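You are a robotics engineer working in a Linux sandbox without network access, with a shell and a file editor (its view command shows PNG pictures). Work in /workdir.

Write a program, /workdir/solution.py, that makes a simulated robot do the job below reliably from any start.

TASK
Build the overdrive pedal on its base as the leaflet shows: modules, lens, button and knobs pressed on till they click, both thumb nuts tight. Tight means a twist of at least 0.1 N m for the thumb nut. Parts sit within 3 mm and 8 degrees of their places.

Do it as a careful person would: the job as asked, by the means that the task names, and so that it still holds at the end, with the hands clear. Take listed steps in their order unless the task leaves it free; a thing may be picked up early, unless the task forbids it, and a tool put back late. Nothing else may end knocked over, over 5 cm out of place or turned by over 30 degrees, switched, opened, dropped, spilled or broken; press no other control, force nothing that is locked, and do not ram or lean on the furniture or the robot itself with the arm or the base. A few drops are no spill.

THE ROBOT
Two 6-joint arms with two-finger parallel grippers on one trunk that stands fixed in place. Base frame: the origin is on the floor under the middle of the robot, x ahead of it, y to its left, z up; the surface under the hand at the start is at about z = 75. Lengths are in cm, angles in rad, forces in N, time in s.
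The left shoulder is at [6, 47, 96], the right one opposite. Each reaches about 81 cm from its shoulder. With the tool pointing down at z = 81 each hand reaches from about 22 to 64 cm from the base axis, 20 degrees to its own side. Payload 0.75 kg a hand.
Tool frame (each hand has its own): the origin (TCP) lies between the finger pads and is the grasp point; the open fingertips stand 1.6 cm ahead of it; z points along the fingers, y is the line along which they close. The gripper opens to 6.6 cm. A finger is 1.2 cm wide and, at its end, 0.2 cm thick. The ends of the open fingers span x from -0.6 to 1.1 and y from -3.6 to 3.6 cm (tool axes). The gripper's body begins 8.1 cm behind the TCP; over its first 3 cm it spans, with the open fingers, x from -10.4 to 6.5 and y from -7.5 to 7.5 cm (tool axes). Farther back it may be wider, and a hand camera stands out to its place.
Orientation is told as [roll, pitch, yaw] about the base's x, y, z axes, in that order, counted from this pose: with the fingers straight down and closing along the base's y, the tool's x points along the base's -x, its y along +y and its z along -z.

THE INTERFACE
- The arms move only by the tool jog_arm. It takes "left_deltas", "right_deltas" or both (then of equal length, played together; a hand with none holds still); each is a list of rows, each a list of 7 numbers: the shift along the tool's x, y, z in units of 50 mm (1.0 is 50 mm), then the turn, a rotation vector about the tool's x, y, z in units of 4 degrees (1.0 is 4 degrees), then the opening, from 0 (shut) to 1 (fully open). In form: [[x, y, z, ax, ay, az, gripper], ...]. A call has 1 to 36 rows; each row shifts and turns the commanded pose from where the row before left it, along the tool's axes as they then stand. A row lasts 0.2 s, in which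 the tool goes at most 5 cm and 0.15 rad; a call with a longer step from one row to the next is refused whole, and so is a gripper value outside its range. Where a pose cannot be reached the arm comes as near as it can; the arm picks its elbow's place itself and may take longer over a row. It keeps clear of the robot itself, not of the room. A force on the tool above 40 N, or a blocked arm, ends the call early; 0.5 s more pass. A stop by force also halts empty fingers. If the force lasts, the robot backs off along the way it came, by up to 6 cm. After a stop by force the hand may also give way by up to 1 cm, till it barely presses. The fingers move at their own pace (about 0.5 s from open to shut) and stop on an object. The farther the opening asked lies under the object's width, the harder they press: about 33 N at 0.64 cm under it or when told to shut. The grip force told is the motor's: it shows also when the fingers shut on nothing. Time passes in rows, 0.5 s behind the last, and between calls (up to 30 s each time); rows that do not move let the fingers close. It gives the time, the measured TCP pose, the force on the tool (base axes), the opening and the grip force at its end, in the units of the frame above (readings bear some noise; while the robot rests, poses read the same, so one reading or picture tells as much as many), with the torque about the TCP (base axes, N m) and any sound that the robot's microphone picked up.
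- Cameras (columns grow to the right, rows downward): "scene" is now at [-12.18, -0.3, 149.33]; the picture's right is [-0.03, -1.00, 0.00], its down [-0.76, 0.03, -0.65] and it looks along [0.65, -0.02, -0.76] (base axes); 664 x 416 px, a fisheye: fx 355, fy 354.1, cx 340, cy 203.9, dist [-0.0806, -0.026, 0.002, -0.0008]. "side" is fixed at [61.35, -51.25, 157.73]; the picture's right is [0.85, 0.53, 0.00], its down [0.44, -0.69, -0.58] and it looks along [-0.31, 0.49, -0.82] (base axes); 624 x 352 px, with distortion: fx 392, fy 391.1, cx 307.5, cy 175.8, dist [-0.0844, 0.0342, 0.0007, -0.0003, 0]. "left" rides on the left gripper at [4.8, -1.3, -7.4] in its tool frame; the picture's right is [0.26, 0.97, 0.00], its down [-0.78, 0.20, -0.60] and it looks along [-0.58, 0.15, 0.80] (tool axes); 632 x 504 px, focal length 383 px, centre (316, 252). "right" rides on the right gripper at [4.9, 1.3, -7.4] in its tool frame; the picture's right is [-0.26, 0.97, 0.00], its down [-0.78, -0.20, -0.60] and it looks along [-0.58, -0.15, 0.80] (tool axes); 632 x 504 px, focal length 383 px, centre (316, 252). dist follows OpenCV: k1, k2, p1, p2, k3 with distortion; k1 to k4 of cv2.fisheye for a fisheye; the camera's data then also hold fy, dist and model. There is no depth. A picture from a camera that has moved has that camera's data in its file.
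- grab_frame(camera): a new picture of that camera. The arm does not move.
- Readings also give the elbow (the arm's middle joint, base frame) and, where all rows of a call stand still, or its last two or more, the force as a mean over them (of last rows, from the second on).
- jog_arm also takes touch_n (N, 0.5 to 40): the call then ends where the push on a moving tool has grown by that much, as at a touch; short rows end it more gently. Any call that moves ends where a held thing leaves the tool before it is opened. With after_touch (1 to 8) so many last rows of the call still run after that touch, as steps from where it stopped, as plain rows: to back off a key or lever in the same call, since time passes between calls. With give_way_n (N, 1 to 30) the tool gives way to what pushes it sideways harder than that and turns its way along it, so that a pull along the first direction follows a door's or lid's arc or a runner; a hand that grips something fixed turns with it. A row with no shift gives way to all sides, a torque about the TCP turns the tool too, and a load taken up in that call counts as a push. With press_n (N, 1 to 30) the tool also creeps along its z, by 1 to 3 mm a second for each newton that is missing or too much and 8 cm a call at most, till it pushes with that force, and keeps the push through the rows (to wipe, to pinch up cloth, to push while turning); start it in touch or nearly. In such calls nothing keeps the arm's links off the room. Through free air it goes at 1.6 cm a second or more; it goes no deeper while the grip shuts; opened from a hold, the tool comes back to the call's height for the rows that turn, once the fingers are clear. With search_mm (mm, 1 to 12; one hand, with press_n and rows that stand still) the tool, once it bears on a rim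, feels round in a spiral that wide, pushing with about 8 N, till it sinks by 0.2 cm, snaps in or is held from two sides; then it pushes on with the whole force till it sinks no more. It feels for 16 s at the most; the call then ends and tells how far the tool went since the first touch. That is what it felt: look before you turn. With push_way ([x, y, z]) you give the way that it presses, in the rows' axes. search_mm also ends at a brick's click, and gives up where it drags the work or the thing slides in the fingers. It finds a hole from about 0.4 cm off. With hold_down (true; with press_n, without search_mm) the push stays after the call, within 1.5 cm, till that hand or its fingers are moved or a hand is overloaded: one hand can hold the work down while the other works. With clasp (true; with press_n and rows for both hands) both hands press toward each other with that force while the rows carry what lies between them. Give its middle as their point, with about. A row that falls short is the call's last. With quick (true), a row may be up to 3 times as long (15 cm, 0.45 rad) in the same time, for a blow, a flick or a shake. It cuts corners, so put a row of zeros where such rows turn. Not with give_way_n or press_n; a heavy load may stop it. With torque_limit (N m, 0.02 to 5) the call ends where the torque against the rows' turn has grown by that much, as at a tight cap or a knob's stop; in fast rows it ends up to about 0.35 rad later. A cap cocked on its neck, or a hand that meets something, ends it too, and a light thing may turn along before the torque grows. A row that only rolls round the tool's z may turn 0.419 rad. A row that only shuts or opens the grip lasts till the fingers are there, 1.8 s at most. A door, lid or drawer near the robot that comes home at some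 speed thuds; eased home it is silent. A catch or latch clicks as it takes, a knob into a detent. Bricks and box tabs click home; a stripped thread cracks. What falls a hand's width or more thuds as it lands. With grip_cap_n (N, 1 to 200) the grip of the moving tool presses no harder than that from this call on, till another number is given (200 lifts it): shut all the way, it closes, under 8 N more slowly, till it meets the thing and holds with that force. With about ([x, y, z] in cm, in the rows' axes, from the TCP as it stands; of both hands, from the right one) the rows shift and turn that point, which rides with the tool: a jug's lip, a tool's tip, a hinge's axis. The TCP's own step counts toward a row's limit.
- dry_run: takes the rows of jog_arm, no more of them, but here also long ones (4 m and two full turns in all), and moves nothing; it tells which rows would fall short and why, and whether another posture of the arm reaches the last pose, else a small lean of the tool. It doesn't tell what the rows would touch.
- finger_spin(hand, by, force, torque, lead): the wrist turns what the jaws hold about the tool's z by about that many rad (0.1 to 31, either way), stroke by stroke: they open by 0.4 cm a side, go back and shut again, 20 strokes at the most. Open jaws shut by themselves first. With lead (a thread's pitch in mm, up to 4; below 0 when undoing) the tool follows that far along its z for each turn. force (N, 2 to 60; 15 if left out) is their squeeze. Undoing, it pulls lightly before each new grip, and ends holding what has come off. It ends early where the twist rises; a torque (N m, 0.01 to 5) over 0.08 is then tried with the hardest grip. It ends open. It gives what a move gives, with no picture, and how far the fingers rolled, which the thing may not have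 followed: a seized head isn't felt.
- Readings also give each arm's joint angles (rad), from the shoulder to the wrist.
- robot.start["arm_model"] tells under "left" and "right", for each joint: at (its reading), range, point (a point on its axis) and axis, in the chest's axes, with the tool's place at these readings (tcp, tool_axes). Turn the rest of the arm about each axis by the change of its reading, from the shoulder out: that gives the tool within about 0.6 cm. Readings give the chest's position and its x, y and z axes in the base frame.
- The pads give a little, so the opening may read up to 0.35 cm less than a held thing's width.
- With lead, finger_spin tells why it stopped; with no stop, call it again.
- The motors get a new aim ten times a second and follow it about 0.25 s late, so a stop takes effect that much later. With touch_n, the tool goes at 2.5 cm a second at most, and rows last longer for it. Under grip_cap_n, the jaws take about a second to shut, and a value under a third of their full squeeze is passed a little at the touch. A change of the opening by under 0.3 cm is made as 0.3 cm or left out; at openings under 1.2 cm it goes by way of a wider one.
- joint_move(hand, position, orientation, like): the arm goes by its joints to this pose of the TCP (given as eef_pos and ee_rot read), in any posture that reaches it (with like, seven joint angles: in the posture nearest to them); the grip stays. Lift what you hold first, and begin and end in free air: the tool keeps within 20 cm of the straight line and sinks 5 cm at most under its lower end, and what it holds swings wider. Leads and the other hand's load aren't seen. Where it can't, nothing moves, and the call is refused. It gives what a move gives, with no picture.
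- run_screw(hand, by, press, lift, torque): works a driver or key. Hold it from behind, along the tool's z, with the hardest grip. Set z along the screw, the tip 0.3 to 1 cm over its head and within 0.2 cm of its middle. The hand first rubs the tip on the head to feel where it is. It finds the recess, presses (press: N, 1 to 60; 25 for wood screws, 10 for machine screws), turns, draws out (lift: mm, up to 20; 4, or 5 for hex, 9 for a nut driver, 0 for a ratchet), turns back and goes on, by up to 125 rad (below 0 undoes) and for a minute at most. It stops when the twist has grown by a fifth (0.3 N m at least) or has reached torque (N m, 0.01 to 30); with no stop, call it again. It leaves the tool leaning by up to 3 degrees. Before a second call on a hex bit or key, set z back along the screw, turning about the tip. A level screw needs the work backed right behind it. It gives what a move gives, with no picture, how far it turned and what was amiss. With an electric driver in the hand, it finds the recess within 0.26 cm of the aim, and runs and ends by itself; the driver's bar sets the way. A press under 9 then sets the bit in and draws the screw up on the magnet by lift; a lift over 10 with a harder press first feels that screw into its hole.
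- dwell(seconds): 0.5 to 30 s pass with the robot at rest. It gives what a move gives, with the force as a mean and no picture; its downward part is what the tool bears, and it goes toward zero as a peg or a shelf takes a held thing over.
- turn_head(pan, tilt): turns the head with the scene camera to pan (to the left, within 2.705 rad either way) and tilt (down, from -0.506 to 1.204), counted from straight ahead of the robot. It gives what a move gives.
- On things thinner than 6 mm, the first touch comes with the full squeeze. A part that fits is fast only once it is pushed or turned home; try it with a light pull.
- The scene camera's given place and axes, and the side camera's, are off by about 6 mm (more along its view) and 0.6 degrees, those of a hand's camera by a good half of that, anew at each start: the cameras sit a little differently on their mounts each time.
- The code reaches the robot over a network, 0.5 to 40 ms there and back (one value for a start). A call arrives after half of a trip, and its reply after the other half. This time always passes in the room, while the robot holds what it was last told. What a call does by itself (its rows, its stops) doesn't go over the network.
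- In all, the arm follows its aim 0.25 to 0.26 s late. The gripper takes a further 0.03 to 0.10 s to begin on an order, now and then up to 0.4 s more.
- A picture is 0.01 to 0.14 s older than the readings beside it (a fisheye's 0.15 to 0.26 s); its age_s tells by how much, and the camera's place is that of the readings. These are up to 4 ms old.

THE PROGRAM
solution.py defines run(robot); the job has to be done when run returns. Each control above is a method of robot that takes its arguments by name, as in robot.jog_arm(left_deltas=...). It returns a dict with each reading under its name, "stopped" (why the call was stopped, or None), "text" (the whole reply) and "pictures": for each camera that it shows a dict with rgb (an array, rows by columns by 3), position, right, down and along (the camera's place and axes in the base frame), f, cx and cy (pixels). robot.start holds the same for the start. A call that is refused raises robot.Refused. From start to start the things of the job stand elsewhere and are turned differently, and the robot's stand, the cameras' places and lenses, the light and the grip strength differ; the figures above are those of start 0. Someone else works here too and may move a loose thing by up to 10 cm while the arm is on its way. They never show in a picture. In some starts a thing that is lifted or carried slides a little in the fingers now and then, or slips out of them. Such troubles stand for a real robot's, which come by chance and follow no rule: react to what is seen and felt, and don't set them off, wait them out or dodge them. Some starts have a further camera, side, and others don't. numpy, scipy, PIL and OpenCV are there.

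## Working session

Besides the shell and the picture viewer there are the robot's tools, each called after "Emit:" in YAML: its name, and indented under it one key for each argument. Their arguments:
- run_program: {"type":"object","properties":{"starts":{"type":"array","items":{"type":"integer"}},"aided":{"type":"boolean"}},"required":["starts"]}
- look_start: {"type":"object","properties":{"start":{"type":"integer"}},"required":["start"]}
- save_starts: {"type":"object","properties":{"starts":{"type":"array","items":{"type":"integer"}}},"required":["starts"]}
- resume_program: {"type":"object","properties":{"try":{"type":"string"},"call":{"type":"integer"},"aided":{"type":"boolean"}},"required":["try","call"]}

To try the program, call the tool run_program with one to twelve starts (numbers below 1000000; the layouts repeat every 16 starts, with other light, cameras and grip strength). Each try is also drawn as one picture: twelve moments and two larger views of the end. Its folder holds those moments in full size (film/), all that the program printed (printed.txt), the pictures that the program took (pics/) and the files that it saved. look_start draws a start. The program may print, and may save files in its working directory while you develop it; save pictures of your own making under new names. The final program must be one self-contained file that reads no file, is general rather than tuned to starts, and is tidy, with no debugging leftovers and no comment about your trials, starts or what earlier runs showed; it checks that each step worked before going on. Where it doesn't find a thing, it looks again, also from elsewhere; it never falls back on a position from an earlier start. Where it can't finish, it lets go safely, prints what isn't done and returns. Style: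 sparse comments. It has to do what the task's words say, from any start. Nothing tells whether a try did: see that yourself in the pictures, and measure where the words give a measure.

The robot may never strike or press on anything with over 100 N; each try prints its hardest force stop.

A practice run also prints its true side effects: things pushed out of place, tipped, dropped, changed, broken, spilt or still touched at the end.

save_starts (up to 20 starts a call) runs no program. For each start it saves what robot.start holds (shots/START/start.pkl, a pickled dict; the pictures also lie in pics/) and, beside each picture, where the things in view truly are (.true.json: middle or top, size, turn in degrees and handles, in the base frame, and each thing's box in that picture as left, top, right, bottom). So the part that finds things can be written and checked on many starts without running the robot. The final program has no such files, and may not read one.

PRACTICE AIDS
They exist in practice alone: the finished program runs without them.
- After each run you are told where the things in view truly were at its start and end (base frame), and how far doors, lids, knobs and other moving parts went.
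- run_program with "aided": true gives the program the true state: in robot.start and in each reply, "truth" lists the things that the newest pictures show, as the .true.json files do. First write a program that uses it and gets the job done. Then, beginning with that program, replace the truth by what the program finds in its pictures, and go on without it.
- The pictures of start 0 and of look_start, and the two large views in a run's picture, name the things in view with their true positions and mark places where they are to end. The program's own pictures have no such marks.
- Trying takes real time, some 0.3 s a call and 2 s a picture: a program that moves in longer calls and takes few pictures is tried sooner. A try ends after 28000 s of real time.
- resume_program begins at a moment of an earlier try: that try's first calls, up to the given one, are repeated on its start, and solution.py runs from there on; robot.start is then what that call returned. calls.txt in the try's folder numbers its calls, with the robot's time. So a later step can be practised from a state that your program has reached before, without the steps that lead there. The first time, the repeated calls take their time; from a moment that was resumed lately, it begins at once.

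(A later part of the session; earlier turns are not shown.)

```bash
cd /workdir; cat dev/src/a_geom.py dev/src/b_parts.py
```

```text
"""Builds the overdrive pedal. Lengths are in cm, angles in rad; poses are 4x4 matrices in the robot's base frame."""
import itertools

import cv2
import numpy as np
from scipy.spatial import ConvexHull

DEG = np.pi / 180
X, Y, Z = np.eye(3)
inv = np.linalg.inv
norm = np.linalg.norm
PAINTS = ["metal", "black", "white", "cream", "chrome", "wood", "brass", "yellow", "orange", "red", "green", "blue", "navy"]


# ---------------------------------------------------------------- geometry

def unit(v):
    return v / (norm(v, axis=-1, keepdims=True) + 1e-12)


def wrap(angle, period=2 * np.pi):
    return (angle + period / 2) % period - period / 2


def shift(*p):
    T = np.eye(4)
    T[:3, 3] = p
    return T


def turn(v):
    T = np.eye(4)
    T[:3, :3] = cv2.Rodrigues(np.asarray(v, float))[0]
    return T


def twist(x):
    T = turn(x[3:])
    T[:3, 3] = x[:3]
    return T


def untwist(T):
    v = np.array([T[2, 1] - T[1, 2], T[0, 2] - T[2, 0], T[1, 0] - T[0, 1]]) / 2
    sin, cos = norm(v), (T[0, 0] + T[1, 1] + T[2, 2] - 1) / 2
    if sin < 1e-4 and cos < 0:
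        return np.r_[T[:3, 3], cv2.Rodrigues(T[:3, :3].copy())[0].ravel()]
    return np.r_[T[:3, 3], v * (np.arctan2(sin, cos) / sin if sin > 1e-9 else 1)]


def nudge(T, x):
    """Shifts a pose and turns it about its own origin, both along the outer axes."""
    out = turn(x[3:]) @ T
    out[:3, 3] = T[:3, 3] + x[:3]
    return out


def gap(A, B):
    """The nudge that takes A to B."""
    return np.r_[B[:3, 3] - A[:3, 3], untwist(B @ inv(A))[3:]]


def apply(T, points):
    return points @ T[:3, :3].T + T[:3, 3]


def axes_pose(position, axes):
    u, _, v = np.linalg.svd(np.array(axes, float).T)
    T = shift(*position)
    T[:3, :3] = u @ v
    return T


def lean(T):
    return np.arccos(np.clip(T[2, 2], -1, 1))


def heading(T):
    return np.arctan2(T[1, 0], T[0, 0])


def slope(function, x, step=1e-5):
    y = function(x)
    return y, np.stack([(function(x + step * e) - y) / step for e in np.eye(len(x))], -1)


class Shape:
    """A union of convex solids, with points along the edges that a camera can see."""

    def __init__(self, paint, step=0.12):
        self.step, self.paint = step, PAINTS.index(paint)
        self.corners, self.faces, self.paints, self.tubes, self.rows = [], [], [], [], []
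        self.packed = None

    def painted(self, paint):
        self.paint = PAINTS.index(paint)
        return self

    def _solid(self, corners):
        hull = ConvexHull(corners)
        _, first = np.unique(hull.equations.round(4) + 0.0, axis=0, return_index=True)
        self.corners.append(corners)
        self.faces.append(hull.equations[first])
        self.paints.append(self.paint)
        return hull

    def _edge(self, points, along, n1, n2, bevel, weight):
        row = np.zeros((len(points), 15))
        row[:, :3], row[:, 3:6], row[:, 6:9], row[:, 9:12] = points, along, n1, n2
        row[:, 12:] = bevel, weight, self.paint
        self.rows.append(row)

    def _spaced(self, length):
        n = int(length / self.step + 0.637)
        return (np.arange(n)[:, None] + 0.5) / max(n, 1)

    def block(self, corners, bevel=0.0, weight=1.0):
        corners = np.array(corners, float)
        hull = self._solid(corners)
        for i, near in enumerate(hull.neighbors):
            for j in near[near > i]:
                n1, n2 = hull.equations[i, :3], hull.equations[j, :3]
                if n1 @ n2 < 0.995:
                    a, b = corners[np.intersect1d(hull.simplices[i], hull.simplices[j])]
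                    self._edge(a + self._spaced(norm(b - a)) * (b - a), unit(b - a), n1, n2, bevel, weight)
        return self

    def box(self, xs, ys, zs, bevel=0.0, weight=1.0):
        return self.block(list(itertools.product(xs, ys, zs)), bevel, weight)

    def _circle(self, radius):
        a = np.arange(max(12, int(2 * np.pi * radius / min(self.step, 0.15) / 4 + 0.637) * 4))
        a = (a + 0.5) * 2 * np.pi / len(a)
        return np.c_[np.cos(a), np.sin(a), 0 * a], np.c_[-np.sin(a), np.cos(a), 0 * a]

    def lathe(self, x, y, profile, bevel=0.0, weight=1.0):
        """A convex solid of revolution; the profile lists (radius, z) from the bottom up."""
        a = np.arange(12) * np.pi / 6
        self._solid(np.array([[x + r * np.cos(b), y + r * np.sin(b), z] for r, z in profile for b in a]))
        normals = [(0, -1)] + [unit(np.array([z1 - z0, r0 - r1]))
                               for (r0, z0), (r1, z1) in zip(profile, profile[1:])] + [(0, 1)]
        for (r, z), below, above in zip(profile, normals, normals[1:]):
            out, along = self._circle(r)
            self._edge(out * r + (x, y, z), along, out * below[0] + Z * below[1], out * above[0] + Z * above[1],
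                       bevel, weight)
        for (r0, z0), (r1, z1) in zip(profile, profile[1:]):
            self.tubes.append((x, y, r0, z0, r1, z1, weight, self.paint))
        return self

    def hole(self, x, y, z, radius, up=1):
        out, along = self._circle(radius)
        self._edge(out * radius + (x, y, z), along, Z * up, Z * up, 0, 1)
        return self

    def print(self, z, outline, weight=1.0):
        points = np.array([(x, y, z) for x, y in outline])
            self._edge(a + self._spaced(norm(b - a)) * (b - a), unit(b - a), Z, Z, 0, weight)
        return self

    def pack(self):
        if self.packed is None:
            self.packed = np.vstack(self.rows)
            self.points = np.vstack([self.packed[:, :3]] + [
                [(x, y, z0)] + self._spaced(z1 - z0) * (0, 0, z1 - z0) + r * min(r0, r1)
                for x, y, r0, z0, r1, z1, _, _ in self.tubes for r in (X, Y, -X, -Y)])
            self.low = np.array([c.min(0) for c in self.corners])
            self.high = np.array([c.max(0) for c in self.corners])
            self.middle = (self.low.min(0) + self.high.max(0)) / 2
            self.radius = max(norm(c - self.middle, axis=1).max() for c in self.corners)
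        return self

    def outline(self, eye):
        """Edge points, their directions, outward directions (zero for creases), weights and paints, as seen from eye."""
        E = self.pack().packed
        P, along, n1, n2, bevel = E[:, :3], E[:, 3:6], E[:, 6:9], E[:, 9:12], E[:, 12:13]
        ray = unit(eye - P)
        f1, f2 = (n1 * ray).sum(1), (n2 * ray).sum(1)
        rim = (f1 > 0.01) != (f2 > 0.01)
        middle = unit(n1 + n2)
        across = unit(np.cross(along, ray))
        across *= np.sign((across * middle).sum(1))[:, None]
        out = np.where(rim[:, None], across, middle)
        P = P + bevel * (out - (n1 + n2) / (1 + (n1 * n2).sum(1))[:, None])
        sharp = np.where((n1 * n2).sum(1) > 0.999, 1, np.where(bevel[:, 0] > 0.015, 0.15, 0.4))
        weight = E[:, 13] * (np.maximum(f1, f2) > 0.01) * np.where(rim, 1, sharp)
        parts = [(P, along, out * rim[:, None], weight, E[:, 14])]
        for x, y, r0, z0, r1, z1, w, paint in self.tubes:
            t = self._spaced(z1 - z0)
            away = eye - (x, y, z0)
            cos = (r0 + (r1 - r0) / (z1 - z0) * away[2]) / (np.hypot(*away[:2]) + 1e-9)
            for side in (-1, 1):
                a = np.arctan2(away[1], away[0]) + side * np.arccos(np.clip(cos, -1, 1))
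                radial = np.array([np.cos(a), np.sin(a), 0])
                line = radial * (r1 - r0) + Z * (z1 - z0)
                parts.append((radial * r0 + (x, y, z0) + t * line, 0 * t + unit(line), 0 * t + radial,
                              0 * t[:, 0] + w * (abs(cos) < 0.97), 0 * t[:, 0] + paint))
        return [np.concatenate(p) for p in zip(*parts)]

    def hides(self, eye, points, grow=0.0, spare=0.1):
        """Which points lie behind this shape, as seen from eye."""
        self.pack()
        hidden = np.zeros(len(points), bool)
        length = norm(points - eye, axis=1)
        ray = (points - eye) / length[:, None]
        for faces, low, high in zip(self.faces, self.low, self.high):
            centre = (low + high) / 2 - eye
            near = np.flatnonzero(centre @ centre - (ray @ centre) ** 2 < (norm(high - low) / 2 + grow) ** 2)
            if len(near):
                rate = ray[near] @ faces[:, :3].T + 1e-12
                t = (grow - faces[:, 3] - faces[:, :3] @ eye) / rate
                enter = np.where(rate < 0, t, 0).max(1)
                leave = np.where(rate > 0, t, np.inf).min(1)
                hidden[near] |= np.maximum(enter, 0) + 0.02 < np.minimum(leave, length[near] - spare)
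        return hidden

    def distance(self, points, limit=2.0):
        """A lower bound of the least distance from the points to this shape; below zero inside."""
        self.pack()
        points = points[((points > self.low.min(0) - limit) & (points < self.high.max(0) + limit)).all(1)]
        for faces, low, high in zip(self.faces, self.low, self.high):
            if not len(points):
                break
            outside = norm(np.maximum(np.maximum(low - points, points - high), 0), axis=1)
            near = outside < max(limit, 1e-6)
            if near.any():
                d = (points[near] @ faces[:, :3].T + faces[:, 3]).max(1)
                limit = min(limit, np.where(d > 0, np.maximum(d, outside[near]), d).min())
        return limit


# ---------------------------------------------------------------- the kit, as the leaflet shows it
# The pedal's frame: origin on the middle of the base plate's top, x toward the foot switch.

MAT = -0.5
TABLE = MAT - 0.9
POSTS, POST_TOP = (-9.5, 9.5), 5.2
POTS = (-6.4, -3.0, 0.4)
SOCKETS = {"red": -4.7, "yellow": -1.3, "blue": 3.2}
SWITCH, LAMP = 6.4, 3.4
BOARD_Z, COVER_TOP = 1.9, 3.96
TIP, PAD = 1.62, 0.36        # the fingertip's end and the finger's middle line, in the tool's frame


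def both(a, b):
    return [(a, b), (-b, -a)]


def with_nest(s):
    s.painted("wood")
    for end, arm in zip(both(11.06, 11.855), both(8.5, 11.06)):
        s.box(end, (-3.755, 3.755), (MAT, -0.115), 0.03)
        for ys in both(2.96, 3.755):
            s.box(arm, ys, (MAT, -0.115), 0.03)
    return s


def plate_shape():
    s = Shape("metal", 0.25).box((-10.99, 10.99), (-2.88, 2.88), (MAT - 0.03, -0.02), 0.1, 0.4)
    for x in POSTS:
        s.lathe(x, 0, [(0.25, 0), (0.25, POST_TOP - 0.14), (0.15, POST_TOP)], weight=1.5)
    s.painted("blue").box((5.4, 7.4), (-1, 1), (0, 0.01), weight=1.5).painted("black")
    for end, arm in zip(both(2.5, 2.8), both(1.21, 2.5)):
        s.box(end, (-1.68, 1.68), (0, 0.54), 0.06)
        for ys in both(1.38, 1.68):
            s.box(arm, ys, (0, 0.54), 0.06)
    return s


def board_shape():
    s = Shape("green", 0.2).box((-10.3, 10.3), (-2.29, 2.29), (0, 0.16), 0.02)
    for x in POSTS:
        s.hole(x, 0, 0.16, 0.3).hole(x, 0, 0, 0.3, -1)
    s.painted("metal")
    for x in POTS:
        s.lathe(x, 0, [(0.8, 0.16), (0.8, 0.96)], 0.04, 0.6).lathe(x, 0, [(0.3, 0.96), (0.3, 3.27), (0.2, 3.37)])
    s.lathe(SWITCH, 0, [(0.58, 1.56), (0.58, 2.86), (0.47, 2.98)]).lathe(SWITCH, 0, [(0.45, 2.98), (0.45, 3.68), (0.35, 3.78)])
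    s.painted("blue").box((SWITCH - 0.9, SWITCH + 0.9), (-0.9, 0.9), (0.16, 1.56), 0.04)
    for paint, x in SOCKETS.items():
        s.painted(paint)
        for xs, ys in zip(both(0.64, 0.84), both(1.05, 1.245)):
            s.box(np.add(xs, x), (-1.245, 1.245), (0.16, 0.46), 0.02).box((x - 0.64, x + 0.64), ys, (0.16, 0.46), 0.02)
    return s


def cover_shape():
    s = Shape("orange", 0.2).box((-11, 11), (-2.9, 2.9), (0, COVER_TOP), 0.005)
    for x, r in [(x, 0.325) for x in POSTS] + [(x, 0.405) for x in POTS] + [(SWITCH, 0.68)]:
        s.hole(x, 0, COVER_TOP, r)
    return s.painted("white").lathe(LAMP, 0, [(0.25, COVER_TOP), (0.25, 4.47), (0.15, 4.57)], weight=2)


def spacer_shape(paint, h):
    return Shape(paint).lathe(0, 0, [(0.605, -h / 2), (0.605, h / 2)], 0.03).hole(0, 0, h / 2, 0.28).hole(0, 0, -h / 2, 0.28, -1)


def battery_shape():
    s = Shape("navy").box((-2.4, 2.1), (-1.3, 1.3), (-0.85, 0.85), 0.12).painted("metal")
    s.print(0.85, [(-0.14, 0.58), (0.12, 0.58), (0.4, -0.28), (0.69, 0.58), (0.95, 0.58), (0.53, -0.6), (0.27, -0.6), (-0.14, 0.58)], 2)
    s.print(0.85, [(-1.45, -0.42), (-1.07, -0.62), (-0.75, -0.45), (-0.63, 0), (-0.73, 0.45), (-1.08, 0.61), (-1.42, 0.48),
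                   (-1.52, 0.2), (-1.42, -0.1)], 2)
    return s.box((2.1, 2.4), (0.3, 0.95), (-0.32, 0.32), 0.2, 0.3).box((2.1, 2.4), (-0.95, -0.3), (-0.32, 0.32), 0.2, 0.3)


def finger_shape(side):
    """The tapering end of a finger; its origin is on the tool's z, moved out by half the opening."""
    s = Shape("black", 0.15).block([(x, side * y, z) for xs, ys, z in
                                    [((-0.14, 0.86), (0, 0.16), 1.62), ((-1.38, 1.6), (0.324, 1.727), -2.03)]
                                    for x in xs for y in ys])
    s.rows = [row for row in s.rows if len(row) and row[:, 2].max() > -1.9]
    return s


def palm_shape(side):
    cube = np.array(list(itertools.product((-1, 1), repeat=3)))
    s = Shape("black", 0.7).box((-3.4, 2.8), (-7.5, 7.5), (-10.7, -8.1)).box((-3.6, 3.2), (-3.2, 3.2), (-21, -10.7))
    s.block(apply(shift(-8.75, 0, -11.5) @ turn(Y * 25 * DEG), cube * (2.2, 2.3, 1.3)))
    s.box((-7, -3.4), (-2, 2), (-14, -11))
    return s.block(apply(shift(5.3, -1.3 * side, -8.05) @ turn(-Y * 36 * DEG), cube * (1.0, 1.15, 0.95)))


PLATE, NEST, BASE = plate_shape(), with_nest(Shape("wood", 0.25)), with_nest(plate_shape())
RAILS = Shape("wood").box((-7.4, -6.6), (-2.8, 2.8), (-1, 0), 0.03).box((6.6, 7.4), (-2.8, 2.8), (-1, 0), 0.03)
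FINGERS = {side: finger_shape(side) for side in (1, -1)}
KNUCKLES = {side: Shape("black", 0.5).block([(x, side * y, z) for xs, ys, z in [
    ((-1.38, 1.6), (0.32, 1.73), -2.03), ((-2.3, 2.86), (0.55, 3.0), -4.53), ((-2.9, 3.1), (0.62, 3.0), -5.93),
    ((-3.2, 2.1), (0.8, 3.0), -8.1)] for x in xs for y in ys]) for side in (1, -1)}
PALMS = {side: palm_shape(side) for side in (1, -1)}
PEG = Shape("wood").lathe(0, 0, [(0.25, -0.3), (0.25, 0.3)], 0.03)
SHAPES = {
    "board": board_shape(),
    "cover": cover_shape(),
    "battery": battery_shape(),
    "long spacer": spacer_shape("black", 1.9),
    "short spacer": spacer_shape("white", 1.58),
    "nut": Shape("brass").lathe(0, 0, [(0.62, -0.65), (0.62, -0.25)], weight=0.5)
    .lathe(0, 0, [(0.845, -0.25), (0.845, 0.65)], 0.03).hole(0, 0, 0.65, 0.28).hole(0, 0, -0.65, 0.28, -1),
    "lens": Shape("green").lathe(0, 0, [(0.6, -0.54), (0.6, 0.29), (0.41, 0.54)]).hole(0, 0, -0.54, 0.24, -1),
    "button": Shape("chrome").lathe(0, 0, [(1.15, -0.6), (1.15, 0.45), (1.02, 0.6)]).hole(0, 0, -0.6, 0.45, -1),
    "knob": Shape("cream").lathe(0, 0, [(1.11, -0.87), (1.11, -0.71)], 0.05)
    .lathe(0, 0, [(0.84, -0.71), (0.84, 0.7), (0.73, 0.85)]).hole(0, 0, -0.87, 0.3, -1),
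    **{paint + " module": Shape(paint).box((-0.6, 0.6), (-1, 1), (-0.7, 0.7), 0.08) for paint in SOCKETS},
}


class Kind:
    """A sort of part: the turns that leave it the same, the ways it can lie, and where the fingers may take it."""

    def __init__(self, name, count, grips, rim=0.22, spins=1, flips=False):
        self.name, self.count, self.shape, self.round = name, count, SHAPES[name].pack(), spins > 2
        self.grips, self.rim, self.flips = grips, rim, flips
        self.paint, self.size = PAINTS[self.shape.paints[0]], self.shape.high.max(0) - self.shape.low.min(0)
        self.big, self.foot = self.size[0] > 10, self.shape.low[:, 2].min()
        self.same = [turn(Z * 2 * np.pi * i / spins) @ turn(X * np.pi * flip) for flip in range(1 + flips) for i in range(spins)]
        self.rests, corners = [], np.vstack(self.shape.corners)
        for R in [np.eye(4)] + [turn(v * np.pi / 2) for v in (Y, X, 2 * X, -X, -Y) if not self.big]:
            R = max((turn(np.cross(Z, R[:3, 2]) * a * DEG) @ R for a in range(-12, 13, 2)), key=lambda R: apply(R, corners)[:, 2].min())
            if all(norm(R[2, :3] - (other @ S)[2, :3]) > 0.1 for other, _ in self.rests for S in self.same):
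                period = 2 * np.pi / sum((R @ S @ inv(R))[2, 2] > 0.99 for S in self.same)
                self.rests.append((shift(0, 0, -apply(R, corners)[:, 2].min()) @ R, period))
        self.oriented = Kind(name, count, grips, rim, spins) if flips else self


def grips(width, z=0.0, x=0.0, ways=1, frame=np.eye(4), cost=0.0):
    """Frames whose origin the fingers aim at and whose y they close along, with the part's width there."""
    return [(shift(x, 0, z) @ frame @ turn(Z * 2 * np.pi * i / ways), width, cost) for i in range(ways)]


ACROSS, ON_END = turn(Z * np.pi / 2), turn(X * np.pi / 2)
KINDS = {kind.name: kind for kind in [
    Kind("cover", 1, sum((grips(5.8, 2.6, x, 2, cost=abs(x) / 2) for x in (0, -2, 2)), [])),
    Kind("board", 1, grips(0.6, 2.0, POTS[2], 24), rim=1.15),
    Kind("battery", 1, grips(2.6, 0.2, -0.15, 2) + grips(1.7, 0, -0.15, 2, ON_END, 2), rim=0.5),
    Kind("knob", 3, grips(1.68, 0.1), rim=0.4, spins=24),
    Kind("button", 1, grips(2.3), spins=24),
    Kind("nut", 2, grips(1.67, 0.2), rim=0.3, spins=24),
    Kind("lens", 1, grips(1.2), spins=24),
    *(Kind(paint + " module", 1, grips(2.0) + grips(1.2, frame=ACROSS, cost=1) + grips(1.4, frame=ON_END, cost=1), 0.5, 2, True)
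      for paint in SOCKETS),
    Kind("long spacer", 2, grips(1.2), spins=24, flips=True),
    Kind("short spacer", 2, grips(1.2), spins=24, flips=True)]}
for shape in (PLATE, NEST, BASE, RAILS, PEG, *FINGERS.values(), *KNUCKLES.values(), *PALMS.values()):
    shape.pack()
```

```bash
cd /workdir; cat dev/src/c_vision.py
```

```text
# ---------------------------------------------------------------- fitting shapes to pictures

def sample(image, uv):
    uv = uv.astype(np.float32)
    return cv2.remap(image, uv[..., 0], uv[..., 1], cv2.INTER_LINEAR, borderMode=cv2.BORDER_REPLICATE)


def ramp(x, low, high):
    return np.clip((x - low) / (high - low), 0, 1)


def tints(rgb):
    logs = np.log(rgb + 6)
    return logs[..., 0] - logs[..., 1], logs[..., 2] - logs[..., 1]


def mat_tint(rgb):
    """The tint of the grey-green mat in a picture, or None; it serves as the white balance."""
    small = cv2.resize(rgb, None, fx=0.25, fy=0.25, interpolation=cv2.INTER_AREA).astype(np.float32)
    a, b = tints(small[small[..., 1] > 45])
    green = (a < -0.03) & (a > -0.35) & (b < 0.1) & (b > -0.4) & (a + b < -0.13)
    if green.sum() < 800:
        return None
    a, b = a[green], b[green]
    near = abs(a - np.median(a)) < 0.03
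    return np.array([np.median(a[near]), np.median(b[near])]) if near.sum() > 500 else None


# hue, its leeway, and the saturation from which a colour counts
HUES = {"wood": (-60, 22, 0.17), "brass": (-74, 17, 0.4), "yellow": (-82, 17, 0.35), "orange": (-42, 20, 0.4),
        "red": (-7, 17, 0.45), "green": (-142, 25, 0.35), "blue": (112, 30, 0.35)}
RING = {"white": 0.4, "black": 0.7}


class View:
    """A picture with its camera's pose, and the shapes (in the camera's frame) that may hide things in it."""

    def __init__(self, rgb, f, centre, pose, screens, balance):
        self.rgb, self.f, self.centre, self.pose, self.screens, self.balance = rgb, f, centre, pose, screens, balance
        self.size = np.array(rgb.shape[1::-1])
        self.maps, self.whole, self.light, self.doubt = {}, self, None, 0.15

    def cut(self, low, high, shrink=1):
        """A part of the picture, or a smaller copy, as a view of its own."""
        low = np.clip(low, 0, self.size - 16).astype(int)
        high = np.clip(high, low + 16, self.size).astype(int)
        rgb = cv2.resize(self.rgb[low[1]:high[1], low[0]:high[0]], None, fx=1 / shrink, fy=1 / shrink, interpolation=cv2.INTER_AREA)
        part = View(rgb, self.f / shrink, (self.centre - low + 0.5) / shrink - 0.5, self.pose, self.screens, self.balance)
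        part.whole, part.doubt = self.whole, self.doubt
        return part

    def around(self, point, radius):
        p = apply(inv(self.pose), point)
        reach = 1.3 * radius * self.f / max(p[2] - radius / 2, 2) + 12
        return self.cut(self.pixel(p) - reach, self.pixel(p) + reach)

    def brightness(self):
        """How bright the mat is in the whole picture."""
        if self.light is None:
            small = self.cut((0, 0), self.size, 4)
            (a, b), bright = np.array(tints(small.map("smooth"))) - self.balance[:, None, None], small.rgb.max(2)
            mat = (abs(a) < 0.04) & (abs(b) < 0.1) & (bright > 35) & (small.map("clear") > 0)
            self.light = np.median(bright[mat]) if mat.sum() > 200 else 90
        return self.light

    def map(self, name):
        if name not in self.maps:
            self.maps[name] = np.float32(self._make(name))
        return self.maps[name]

    def _make(self, name):
        if name == "smooth":
            return cv2.GaussianBlur(self.rgb.astype(np.float32), (0, 0), 0.6)
        smooth = self.map("smooth")
        if name == "clear":
            clear = np.ones(self.size[::-1], np.uint8)
            for shape, T, grow in self.screens:
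                for corners in shape.corners:
                    self.fill(clear, apply(T, corners + grow * unit(corners - corners.mean(0))), 0)
            return clear
        if name == "edges":
            soft = cv2.GaussianBlur(smooth, (0, 0), 0.7)
            scale = (2.5 + 0.04 * soft.mean(2))[..., None] * 8
            gx, gy = cv2.Sobel(soft, -1, 1, 0) / scale, cv2.Sobel(soft, -1, 0, 1) / scale
            xx, xy, yy = (gx * gx).sum(2), (gx * gy).sum(2), (gy * gy).sum(2)
            field = np.dstack([xx - yy, 2 * xy]) / (xx + yy + np.sqrt(xx + yy) + 0.3)[..., None]
            return field * self.map("clear")[..., None]
        if name == "knots":
            edges, blur = self.map("edges"), self.f / 55
            return 6 * (cv2.GaussianBlur(norm(edges, axis=2), (0, 0), blur) - norm(cv2.GaussianBlur(edges, (0, 0), blur), axis=2))
        if name == "tone":
            a, b = tints(cv2.GaussianBlur(smooth, (0, 0), 0.7))
            return np.stack([a - self.balance[0] - 0.15, b - self.balance[1] - 0.05, smooth.max(2) / self.whole.brightness()])
        a, b, bright = self.map("tone")
        colour, hue = np.hypot(a, b), np.arctan2(b, a) / DEG
        if name in HUES:
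            centre, leeway, least = HUES[name]
            return ramp(colour, 0.6 * least, 1.4 * least) * ramp(abs(wrap(hue - centre, 360)), 1.5 * leeway, 0.7 * leeway)
        grey = ramp(a, -0.11, -0.04) * ramp(a, 0.22, 0.12)
        if name == "mat":
            return ramp(abs(a + 0.14), 0.1, 0.05) * ramp(abs(b + 0.1), 0.26, 0.16)
        if name == "black":
            return ramp(bright, 0.7, 0.4) * ramp(colour, 0.45, 0.25) * np.maximum(grey, ramp(bright, 0.2, 0.1))
        if name == "navy":
            return ramp(bright, 1.1, 0.7) * ramp(b - 0.4 * a, 0.04, 0.14) * ramp(colour, 0.8, 0.55)
        if name == "cream":
            return grey * ramp(b, -0.03, -0.1) * ramp(b, -0.65, -0.45) * ramp(bright, 0.25, 0.5)
        return grey * ramp(b, -0.34, -0.18) * ramp(b, 0.3, 0.2) * ramp(bright, 0.4, 0.7)

    def pixel(self, points):
        return points[..., :2] / np.maximum(points[..., 2:], 0.5) * self.f + self.centre

    def fill(self, image, corners, value, origin=0):
        """Draws the convex solid with these corners (camera frame)."""
        ahead = corners[:, 2] > 0.6
        if ahead.any() and not ahead.all():
            a, b = corners[ahead][:, None], corners[~ahead][None]
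            cuts = a + (b - a) * (a[..., 2:] - 0.6) / (a[..., 2:] - b[..., 2:])
            corners = np.vstack([corners[ahead], cuts.reshape(-1, 3)])
        if ahead.any():
            hull = cv2.convexHull(((self.pixel(corners) - origin) * 16).astype(np.int32))
            cv2.fillConvexPoly(image, hull, value, shift=4)

    def on_plane(self, uv, z):
        ray = self.pose[:3, :3] @ np.r_[(uv - self.centre) / self.f, 1]
        return self.pose[:3, 3] + ray * (z - self.pose[2, 3]) / min(ray[2], -0.02)

    def shows(self, points, others=(), border=5):
        """Which points (camera frame) are inside the picture and not hidden."""
        uv = self.pixel(points)
        seen = (points[:, 2] > 2) & ((uv > border) & (uv < self.size - 1 - border)).all(1)
        for shape, T, grow in self.screens + list(others):
            if seen.any():
                back = inv(T)
                seen[seen] = ~shape.hides(back[:3, 3], apply(back, points[seen]), grow)
        return seen

    def window(self, name, low, size):
        image = self.map(name)
        out = np.zeros((size[1], size[0]) + image.shape[2:], np.float32)
        a, b = np.clip(low, 0, self.size), np.clip(low + size, 0, self.size)
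        if (b > a).all():
            out[a[1] - low[1]:b[1] - low[1], a[0] - low[0]:b[0] - low[0]] = image[a[1]:b[1], a[0]:b[0]]
        return out

    def match(self, shape, pose, radius):
        """How well a shape's edges and colours match the picture, for shifts of up to radius pixels."""
        T = inv(self.pose) @ pose
        trace, nothing = Trace(self, shape, T, bare=True), np.zeros((2 * radius + 1,) * 2, np.float32)
        if len(trace.uv) < 8 or apply(T, shape.middle)[2] < 3:
            return nothing
        low = np.maximum(trace.uv.min(0).astype(int) - 5, -radius)
        size = np.minimum(trace.uv.max(0).astype(int) + 6, self.size + radius) - low
        if (size < 4).any():
            return nothing
        at = np.round(trace.uv - low).astype(int)
        inside = ((at >= 0) & (at < size)).all(1)
        nx, ny = trace.normal.T
        stencil = np.zeros((size[1], size[0], 2), np.float32)
        np.add.at(stencil, (at[inside, 1], at[inside, 0]),
                  (np.c_[nx * nx - ny * ny, 2 * nx * ny] * trace.weight[:, None] / trace.weight.sum())[inside])
        frame = low - radius, size + 2 * radius
        score = cv2.matchTemplate(self.window("edges", *frame), stencil, cv2.TM_CCORR)
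        labels = np.full(size[::-1], 255, np.uint8)
        for corners, paint in zip(shape.corners, shape.paints):
            self.fill(labels, apply(T, corners), paint, low)
        paints, clear = np.bincount(labels.ravel(), minlength=256)[:255], self.window("clear", *frame)
        for paint in np.flatnonzero(paints):
            body = np.uint8(labels == paint)
            ring = np.float32(cv2.dilate(body, np.ones((9, 9))) - cv2.dilate(body, np.ones((3, 3))))
            stencil = np.float32(body / body.sum() - RING.get(PAINTS[paint], 1) * ring / (ring.sum() + 1))
            score += (cv2.matchTemplate(self.window(PAINTS[paint], *frame) * clear, stencil, cv2.TM_CCORR)
                      * 0.6 * np.sqrt(paints[paint]) / np.sqrt(paints).sum())
        return score

    def scan(self, shape, pose, radius):
        """The best match when the shape slides at its height, and its pose there."""
        _, best, _, spot = cv2.minMaxLoc(self.match(shape, pose, radius))
        centre = apply(pose, shape.middle)
        return best, shift(*self.on_plane(self.pixel(apply(inv(self.pose), centre)) + spot - radius, centre[2]) - centre) @ pose

    def blobs(self, name, least):
        """Centres and areas of the patches of a colour."""
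        mask = cv2.morphologyEx(np.uint8(self.map(name) * self.map("clear") > 0.5), cv2.MORPH_OPEN, np.ones((2, 2)))
        _, _, stats, centres = cv2.connectedComponentsWithStats(mask)
        return [(c, area) for c, area in zip(centres[1:], stats[1:, 4]) if area >= least]


def slide(views, shape, pose, reach, plane=(X, Y), reluctance=0.0):
    """Slides a shape in a plane, by up to reach, to where it matches all the views best."""
    steps = np.arange(-int(reach / 0.06), int(reach / 0.06) + 1) * 0.06
    moves = np.stack(np.meshgrid(steps, steps), -1) @ np.array(plane)
    total = -reluctance * norm(moves, axis=-1)
    for view in views:
        uv = view.pixel(apply(inv(view.pose), apply(pose, shape.middle) + moves))
        uv -= uv[len(steps) // 2, len(steps) // 2]
        radius = int(min(abs(uv).max(), 80)) + 1
        total += sample(cv2.dilate(view.match(shape, pose, radius), np.ones((3, 3))), uv + radius) / len(views)
    return total.max(), shift(*moves.reshape(-1, 3)[total.argmax()]) @ pose


class Trace:
    """The visible edge points of a shape in one view, and the picture's edges near them."""

    def __init__(self, view, shape, T, others=(), bare=False):
        self.view, self.shape = view, shape
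        P, along, out, weight, paint = shape.outline(inv(T)[:3, 3])
        index = np.flatnonzero(weight > 0)
        index = index[~shape.hides(inv(T)[:3, 3], P[index]) & (apply(T, P[index])[:, 2] > 2)]
        whole = weight[index].sum()
        self.index = index = index if bare else index[view.shows(apply(T, P[index]), others)]
        self.share = weight[index].sum() / (whole + 1e-9)
        self.points, self.paint = P[index], paint[index].astype(int)
        self.uv = view.pixel(apply(T, self.points))
        run = (view.pixel(apply(T, self.points + 0.01 * along[index])) - self.uv) * 100
        self.along = unit(run)
        self.normal = self.along[:, ::-1] * (1, -1)
        outward = ((view.pixel(apply(T, self.points + 0.01 * out[index])) - self.uv) * self.normal).sum(1)
        self.normal[outward < 0] *= -1
        self.rim = abs(outward) > 1e-9
        self.weight = weight[index] * np.minimum(1, norm(run, axis=1) * min(shape.step, 0.15) / 3)

    def search(self, reach, keep=5):
        """Finds the strongest colour steps across each edge point, within reach pixels."""
        s = np.arange(-reach - 1, reach + 1.1, 0.5)
        line = self.uv[:, None] + s[:, None] * self.normal[:, None]
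        if not len(line):
            self.offset = self.strength = np.zeros((0, keep))
            return self
        colour = sum(sample(self.view.map("smooth"), line + k * self.along[:, None]) for k in (-1, 0, 1)) / 3
        step = norm(colour[:, 2:] - colour[:, :-2], axis=2)
        level = colour[:, 1:-1].mean(2)
        a, b, c = step[:, :-2], step[:, 1:-1], step[:, 2:]
        contrast = b / (2.5 + 0.05 * level[:, 1:-1])
        strength = np.where((b > a) & (b >= c), contrast ** 2 / (1 + contrast ** 2) * (1 + 0.25 * np.log1p(contrast)), 0)
        for paint in np.unique(self.paint[self.rim]):
            if PAINTS[paint] not in ("metal", "chrome", "white"):
                rows = self.rim & (self.paint == paint)
                like = np.pad(sample(self.view.map(PAINTS[paint]), line[rows]), ((0, 0), (3, 3)), "edge")
                strength[rows] *= np.clip(0.7 + 0.6 * (like[:, :-10] - like[:, 10:]), 0.2, 1.15)
        offset = s[2:-2] + 0.25 * (a - c) / np.minimum(a - 2 * b + c, -1e-6) * (strength > 0)
        best = np.argsort(-strength * np.exp(-0.5 * (offset / reach) ** 2), axis=1)[:, :keep]
        self.offset, self.strength = np.take_along_axis(offset, best, 1), np.take_along_axis(strength, best, 1)
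        return self

    def pull(self, T, width):
        """The misfit in pixels, its slope for a twist of the shape, and how far each point is trusted."""
        Q = apply(T, self.points)
        at = ((self.view.pixel(Q) - self.uv) * self.normal).sum(1)
        miss = self.offset - at[:, None]
        belief = self.strength ** 2 / (1 + (miss / width) ** 2) ** 2
        best = belief.argmax(1)[:, None]
        miss = np.take_along_axis(miss, best, 1)[:, 0]
        trust = np.take_along_axis(np.minimum(self.strength, 1), best, 1)[:, 0] / (1 + (miss / width) ** 2) ** 2
        g = np.c_[self.normal, -(self.normal * Q[:, :2]).sum(1) / Q[:, 2]] * self.view.f / Q[:, 2:] @ T[:3, :3]
        return miss, np.c_[g, np.cross(self.points, g)], trust

    def support(self, T):
        """The share of the visible edges that the picture bears out."""
        return (self.pull(T, 1.5)[2] * self.weight).sum() / (self.weight.sum() + 3)


class Fit:
    """Moves shapes until their edges lie on those of the pictures.

    terms lists (view, shape); place(x) gives each shape's pose in its camera's frame; x has the prior spread sigma.
    """

    def __init__(self, terms, place, sigma, reach=(6, 3), x=None, hiding=lambda view: [], faith=1.0):
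        sigma = np.asarray(sigma, float)
        x = np.zeros(len(sigma)) if x is None else x
        for width in reach:
            poses = place(x)
            self.traces = [Trace(view, shape, T, hiding(view) + [(s, U, 0) for (v, s), U in zip(terms, poses) if v is view and U is not T])
                           .search(width) for (view, shape), T in zip(terms, poses)]
            backs = [inv(T) for T in poses]
            chain = slope(lambda y: np.array([untwist(B @ T) for B, T in zip(backs, place(y))]), x)[1]
            for soft in np.geomspace(max(width * 0.6, 1), max(width * 0.2, 0.8), 6):
                self.info, push = np.zeros((len(x), len(x))), -x / sigma ** 2
                for trace, T, C in zip(self.traces, place(x), chain):
                    miss, J, trust = trace.pull(T, soft)
                    weighted = J.T * (faith * trace.weight * trust / (0.4 + 0.35 * soft) ** 2)
                    self.info += C.T @ weighted @ J @ C
                    push += C.T @ weighted @ miss
                self.cov = inv(self.info + np.diag(sigma ** -2.0))
                x = x + self.cov @ push
        self.x, self.poses = x, place(x)
        self.support = [trace.support(T) for trace, T in zip(self.traces, self.poses)]
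        self.seen = [trace.weight.sum() for trace in self.traces]
```

```bash
cd /workdir; cat dev/src/d_arm.py
```

```text
# ---------------------------------------------------------------- the arms

class Trouble(Exception):
    """A step did not go as planned."""


class Lost(Trouble):
    """A part is not where it was thought to be."""

    def __init__(self, thing):
        super().__init__(f"the {thing.kind} went missing")
        self.thing = thing


def hand_pose(yaw, pitch=0.0):
    """Fingers down, the camera looking toward yaw; pitch swings the fingers that way."""
    return turn(Z * yaw) @ turn(Y * (np.pi - pitch))


class Arm:
    JOINTS = [0, 1, 3, 4, 5, 6]
    FRICTION = np.array([4.4, 11.5, 6.5, 2, 2, 3]) * 1e-3     # how far a joint trails its aim
    SAG = np.array([0, -7, -4.3, 0, 0, 0]) * 1e-3
    STIFFNESS = np.array([44, 182, 220, 28, 80, 10]) * 100   # N cm per rad
    PLAY = np.array([1, 1, 1, 1.5, 2, 7]) * 1e-3
    WOBBLE = np.array([1, 1, 1.5, 1.5, 2, 3]) * 1e-3         # what the calibration cannot foresee
    # errors: joint offsets, bending under weight, play in the gears, the shoulder's and the flange's pose
    USUAL = np.r_[np.zeros(6), 0, -0.008, -0.017, 0, -0.008, 0, -PLAY * (0.8, 0.5, 0.5, 0.5, 0.8, 0.9), np.zeros(12)]
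    SPREAD = np.r_[0.02, 0.025, 0.03, 0.045, 0.045, 0.06, 1e-4, 0.008, 0.01, 0.012, 0.012, 0.01, PLAY * 0.5,
                   0.15, 0.15, 0.15, 0.006, 0.006, 0.002, 0.15, 0.1, 0.2, 0.005, 0.005, 0.005]

    def __init__(self, robot, name):
        self.robot, self.name, self.side = robot, name, 1 if name == "left" else -1
        model, start = robot.start["arm_model"][name], robot.start
        chest = axes_pose(start["chest position"], start["chest axes"])
        self.at, self.range = (np.array(model[key])[self.JOINTS] for key in ("at", "range"))
        self.pivots = apply(chest, np.array(model["point"])[self.JOINTS])
        self.axes = unit(np.array(model["axis"])[self.JOINTS] @ chest[:3, :3].T)
        self.flange = chest @ axes_pose(model["tcp"], model["tool_axes"])
        self.shoulder = self.pivots[1]
        self.upper, self.fore, self.reach = norm(np.diff(np.vstack([self.pivots[[1, 2, 4]], self.flange[:3, 3]]), axis=0), axis=1)
        self.zero = 0
        self.zero = self.at - self.rough_joints(self.flange)
        self.errors, self.slack, self.trim = self.USUAL.copy(), np.zeros(6), np.eye(4)
        self.q, self.opening, self.held, self.hold, self.clasp = self.at, 6.6, None, None, 0
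        self.read(start)
        self.lag, self.friction, self.gain = self.SAG, self.FRICTION, 0.7
        self.aim, self.anchored, self.clicked = self.q + self.lag, False, False
        picture = start["pictures"][name]
        self.mount = inv(self.chain(self.q)[0]) @ axes_pose(picture["position"], [picture[k] for k in ("right", "down", "along")])
        self.balance = np.array([-0.12, -0.13])

    def chain(self, q):
        """The tool's pose as the motors tell it, and each joint's axis and a point on it."""
        T, axes, pivots = np.eye(4), np.empty((6, 3)), np.empty((6, 3))
        for i, (axis, pivot, angle) in enumerate(zip(self.axes, self.pivots, q - self.at)):
            axes[i], pivots[i] = T[:3, :3] @ axis, T[:3, :3] @ pivot + T[:3, 3]
            step = turn(axis * angle)
            step[:3, 3] = pivot - step[:3, :3] @ pivot
            T = T @ step
        return T @ self.flange, axes, pivots

    def tool(self, q=None, slack=None, errors=None):
        """Where the tool truly is."""
        q, slack = (self.q if q is None else q), (self.slack if slack is None else slack)
        e = self.errors if errors is None else errors
        T, axes, pivots = self.chain(q)
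        arm = apply(T, np.array([-1.5, 0, -10])) - pivots
        lever = (axes[:, 0] * arm[:, 1] - axes[:, 1] * arm[:, 0]) / 30
        T = self.chain(q + e[:6] + e[6:12] * lever + e[12:18] * slack)[0]
        T = shift(*self.shoulder) @ twist(e[18:24]) @ shift(*-self.shoulder) @ T @ twist(e[24:])
        return self.trim @ T if errors is None else T

    def stretch(self, T):
        return norm(T[:3, 3] - self.reach * T[:3, 2] - self.shoulder)

    def rough_joints(self, T):
        wrist = T[:3, 3] - self.reach * T[:3, 2] - self.shoulder
        d, a, b = np.clip(norm(wrist), 5, self.upper + self.fore - 0.01), self.upper, self.fore
        waist = np.arctan2(wrist[1], wrist[0])
        shoulder = np.arccos(wrist[2] / norm(wrist)) - np.arccos((a * a + d * d - b * b) / (2 * a * d))
        elbow = np.pi - np.arccos((a * a + b * b - d * d) / (2 * a * b))
        M = (turn(Z * waist) @ turn(Y * (shoulder + elbow))).T @ T
        roll, spin = np.arctan2(M[1, 2], M[0, 2]), np.arctan2(M[2, 1], -M[2, 0])
        return np.array([-self.side * waist, shoulder, elbow, -self.side * roll, lean(M), -self.side * spin]) + self.zero

    def reaches(self, T, stretch=58.8, spare=0.1):
        q = self.rough_joints(T) - self.errors[:6]
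        return (24 < self.stretch(T) < stretch and q[4] > 0.3 and abs(q[3]) < 1.7
                and (q > self.range[:, 0] + spare).all() and (q < self.range[:, 1] - spare).all())

    def refine(self, T, q, pose_of):
        for _ in range(8):
            here, axes, pivots = self.chain(q)
            miss = gap(pose_of(q), T)
            J = np.vstack([np.cross(axes, here[:3, 3] - pivots).T, axes.T * 20])
            q = q + np.linalg.solve(J.T @ J + 1e-3 * np.eye(6), J.T @ (miss * (1, 1, 1, 20, 20, 20)))
            if norm(miss) < 1e-3:
                break
        return q

    def joints(self, T, slack=None):
        return self.refine(T, self.rough_joints(T) - self.errors[:6], lambda q: self.tool(q, slack))

    def read(self, reply):
        roll, pitch, yaw = reply[self.name + "_ee_rot"]
        T = shift(*reply[self.name + "_eef_pos"]) @ turn(Z * yaw) @ turn(Y * pitch) @ turn(X * roll) @ turn(Y * np.pi)
        q = np.array(reply[self.name + "_joint angles"])[self.JOINTS]
        self.q = (q + self.refine(T, q, lambda q: self.chain(q)[0])) / 2
        self.reply, self.width = reply, reply[self.name + "_grip_width"]
        self.force, self.torque = np.array(reply[self.name + "_wrist_force"]), np.array(reply[self.name + "_ft_torque"])
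        if self.held:
            self.held.pose = self.tool() @ self.hold

    def play(self, rows, aim, **options):
        """Plays rows that lead to this aim; tells whether the arm was stopped on the way."""
        rows = [[*map(float, row / np.repeat((5, 4 * DEG), 3)), float(np.clip(self.opening / 6.6, 0, 1))] for row in rows]
        self.read(self.robot.jog_arm(**{self.name + "_deltas": rows}, **options))
        text, self.aim = self.reply["text"], aim
        self.clicked |= "snap" in text or "click" in text
        stopped = bool(self.reply["stopped"]) or "out of reach" in text or abs(aim - self.q).max() > 0.25
        if stopped:
            self.aim, self.lag, self.gain = self.q, self.SAG, 0.7
        if self.held and self.width < self.clasp - 0.35:
            thing, self.held = self.held, None
            raise Lost(thing)
        return stopped

    def send(self, aims, **options):
        knots, aims = [self.aim] + list(aims), []
        for a, b in zip(knots, knots[1:]):
            step = gap(self.chain(a)[0], self.chain(b)[0])
            aims += list(np.linspace(a, b, int(max(norm(step[:3]) / 4.5, norm(step[3:]) / 0.135)) + 2)[1:])
        poses = [self.chain(q)[0] for q in [self.aim] + aims]
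        rows = [untwist(inv(A) @ B) for A, B in zip(poses, poses[1:])]
        return any(self.play(rows[i:i + 36], aims[i:i + 36][-1], **options) for i in range(0, len(rows), 36))

    def follow(self, path, pace=3.5, free=True, **options):
        """Goes through these joint angles, with the aim ahead by what friction takes, and eases out at the end."""
        knots, steps = [self.q] + list(path), []
        for a, b in zip(knots, knots[1:]):
            poses = [self.chain(a + (b - a) * t)[0] for t in np.linspace(0, 1, 7)]
            moves = np.array([gap(A, B) for A, B in zip(poses, poses[1:])])
            n = int(6 * max(norm(moves[:, :3], axis=1).max() / pace, norm(moves[:, 3:], axis=1).max() / min(0.11, pace / 4))) + 1
            steps += [a + (b - a) * (i + 1) / n for i in range(n)]
        last = ([self.q] + steps)[-2]
        steps[-1:] = [last + (steps[-1] - last) * t for t in (0.55, 0.85, 1, 1)]
        start, before, aims, slack = self.q, self.q, [], self.slack
        side = np.clip((self.aim - self.q - self.lag) / self.friction, -1, 1) * (abs(steps[-1] - start) > 5e-4)
        for q in steps:
            side = np.clip(side + (q - before) / 5e-4, -1, 1)
            slack = np.clip(slack + (q - before) / self.PLAY, -1, 1)
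            aims.append(q + self.lag + side * self.friction)
            before = q
        stopped = self.send(aims, **options)
        self.slack = slack if len(path) > 1 or abs(self.q - start).max() > 0.1 else np.clip(self.slack + (self.q - start) / self.PLAY, -1, 1)
        if free and not stopped:
            short = np.clip(steps[-1] - self.q, -0.04 * self.gain, 0.04 * self.gain) * (abs(side) == 1)
            MOVES.append((self.name, start, steps[-1], self.q, self.aim, side, len(steps), self.force, self.reply[self.name + "_ft_torque"]))
            self.lag = np.clip(self.lag + self.gain * short, self.SAG - 0.03, self.SAG + 0.03)
            if self.gain == 0.2:
                self.friction = np.clip(self.friction + 0.06 * short * side, 0.5 * self.FRICTION, 1.6 * self.FRICTION)
            self.gain = max(self.gain / (1 + 0.6 * self.gain), 0.2)
        return stopped

    def line(self, T, pace=3.5, **options):
        here = self.tool()
        way = gap(here, T)
        n = int(max(norm(way[:3]) / 1.5, norm(way[3:]) / 0.1)) + 1
        return self.follow([self.joints(nudge(here, way * (i + 1) / n)) for i in range(n)], pace, **options)

    def settle(self, T, close=0.05, tries=6):
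        """Creeps up on a pose till the readings agree with it."""
        for _ in range(tries):
            miss = gap(self.tool(), T)
            if norm(miss[:3] * (1, 1, 0.5)) < close and norm(miss[3:]) < close * 0.25:
                break
            goal = self.joints(T)
            self.follow([self.joints(T, np.clip(self.slack + (goal - self.q) / self.PLAY, -1, 1))])

    def roll(self, angle, pace, **options):
        """Turns the last joint alone."""
        n, last = int(abs(angle) / pace) + 1, np.eye(6)[5]
        return self.play([last * angle / n] * n, self.aim - self.side * angle * last, **options)

    def relax(self):
        """Takes the strain off the joints, so that they stay where they are."""
        self.send([self.q + self.lag])

    def grip(self, opening, **options):
        self.opening = opening
        self.send([self.q + self.lag] * 2, **options)

    def push(self, forces, **options):
        """Presses straight down where the tool is, with one force for each row."""
        T, axes, pivots = self.chain(self.q)
        levers = -np.cross(axes, apply(T, np.array([PAD, 0, TIP])) - pivots)[:, 2]
        return self.send([self.q + self.lag + levers * force / self.STIFFNESS for force in forces], **options)

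    def pieces(self, T, width):
        """The gripper's shapes and their poses."""
        return [(PALMS[self.side], T)] + [(shapes[s], T @ shift(0, s * width / 2, 0))
                                          for s in (1, -1) for shapes in (FINGERS, KNUCKLES)]

    def bones(self, q):
        pivots = self.chain(q)[2]
        return np.vstack([np.linspace(pivots[1], pivots[2], 7), np.linspace(pivots[2], pivots[4], 9)])


class Calibration:
    """Finds both arms' errors and the pedal's pose from sightings of the pedal."""

    def __init__(self, arms, pedal):
        self.arms, self.guess, self.sightings = arms, pedal, []
        self.usual = np.r_[Arm.USUAL, Arm.USUAL, np.zeros(4)]
        self.spread = np.r_[Arm.SPREAD, Arm.SPREAD, 3, 3, 0.3, 0.1]
        self.x, self.cov = self.usual.copy(), np.diag(self.spread ** 2)

    def pedal(self, x=None):
        x = (self.x if x is None else x)[-4:]
        return nudge(self.guess, np.r_[x[:3], 0, 0, x[3]])

    def share(self, arm):
        return np.r_[np.arange(30) + 30 * self.arms.index(arm), 60:64]

    def expect(self, arm, q, slack, x):
        return inv(arm.tool(q, slack, x[:30]) @ arm.mount) @ self.pedal(x)

    def linear(self, arm, q, slack):
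        x = self.x[self.share(arm)]
        back = inv(self.expect(arm, q, slack, x))
        J = np.zeros((6, len(self.x)))
        J[:, self.share(arm)] = slope(lambda y: untwist(back @ self.expect(arm, q, slack, y)), x)[1]
        wobble = J[:, self.share(arm)[:6]] * Arm.WOBBLE
        return J, wobble @ wobble.T + np.diag([0.03, 0.03, 0.03, 1e-3, 1e-3, 1e-3]) ** 2

    def doubt(self, arm):
        """The covariance of the pedal's pose as this arm's camera will see it now."""
        J, noise = self.linear(arm, arm.q, arm.slack)
        return noise / 4 if arm.anchored else (J @ self.cov @ J.T + noise) * 2

    def add(self, arm, seen, info):
        error = inv(info / 6 + np.diag(np.repeat((5, 0.3), 3) ** -2.0))
        self.sightings.append([arm, arm.q, arm.slack, seen, error, None])
        for _ in range(3 if len(self.sightings) < 20 else 1):
            H, push = np.diag(self.spread ** -2.0), (self.usual - self.x) / self.spread ** 2
            for sighting in self.sightings:
                arm, q, slack, seen, error, linear = sighting
                if linear is None or len(self.sightings) in (2, 5, 9, 14, 19):
                    sighting[5] = linear = self.linear(arm, q, slack)
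                miss = untwist(inv(self.expect(arm, q, slack, self.x[self.share(arm)])) @ seen)
                weight = inv(linear[1] + error)
                if sighting is not self.sightings[-1] or _ or len(self.sightings) >= 20:
                    weight = weight / max(1, miss @ weight @ miss / 15)
                H += linear[0].T @ weight @ linear[0]
                push += linear[0].T @ weight @ miss
            self.cov = inv(H)
            self.x = self.x + self.cov @ push
        for arm in self.arms:
            arm.errors = self.x[self.share(arm)[:30]]
```

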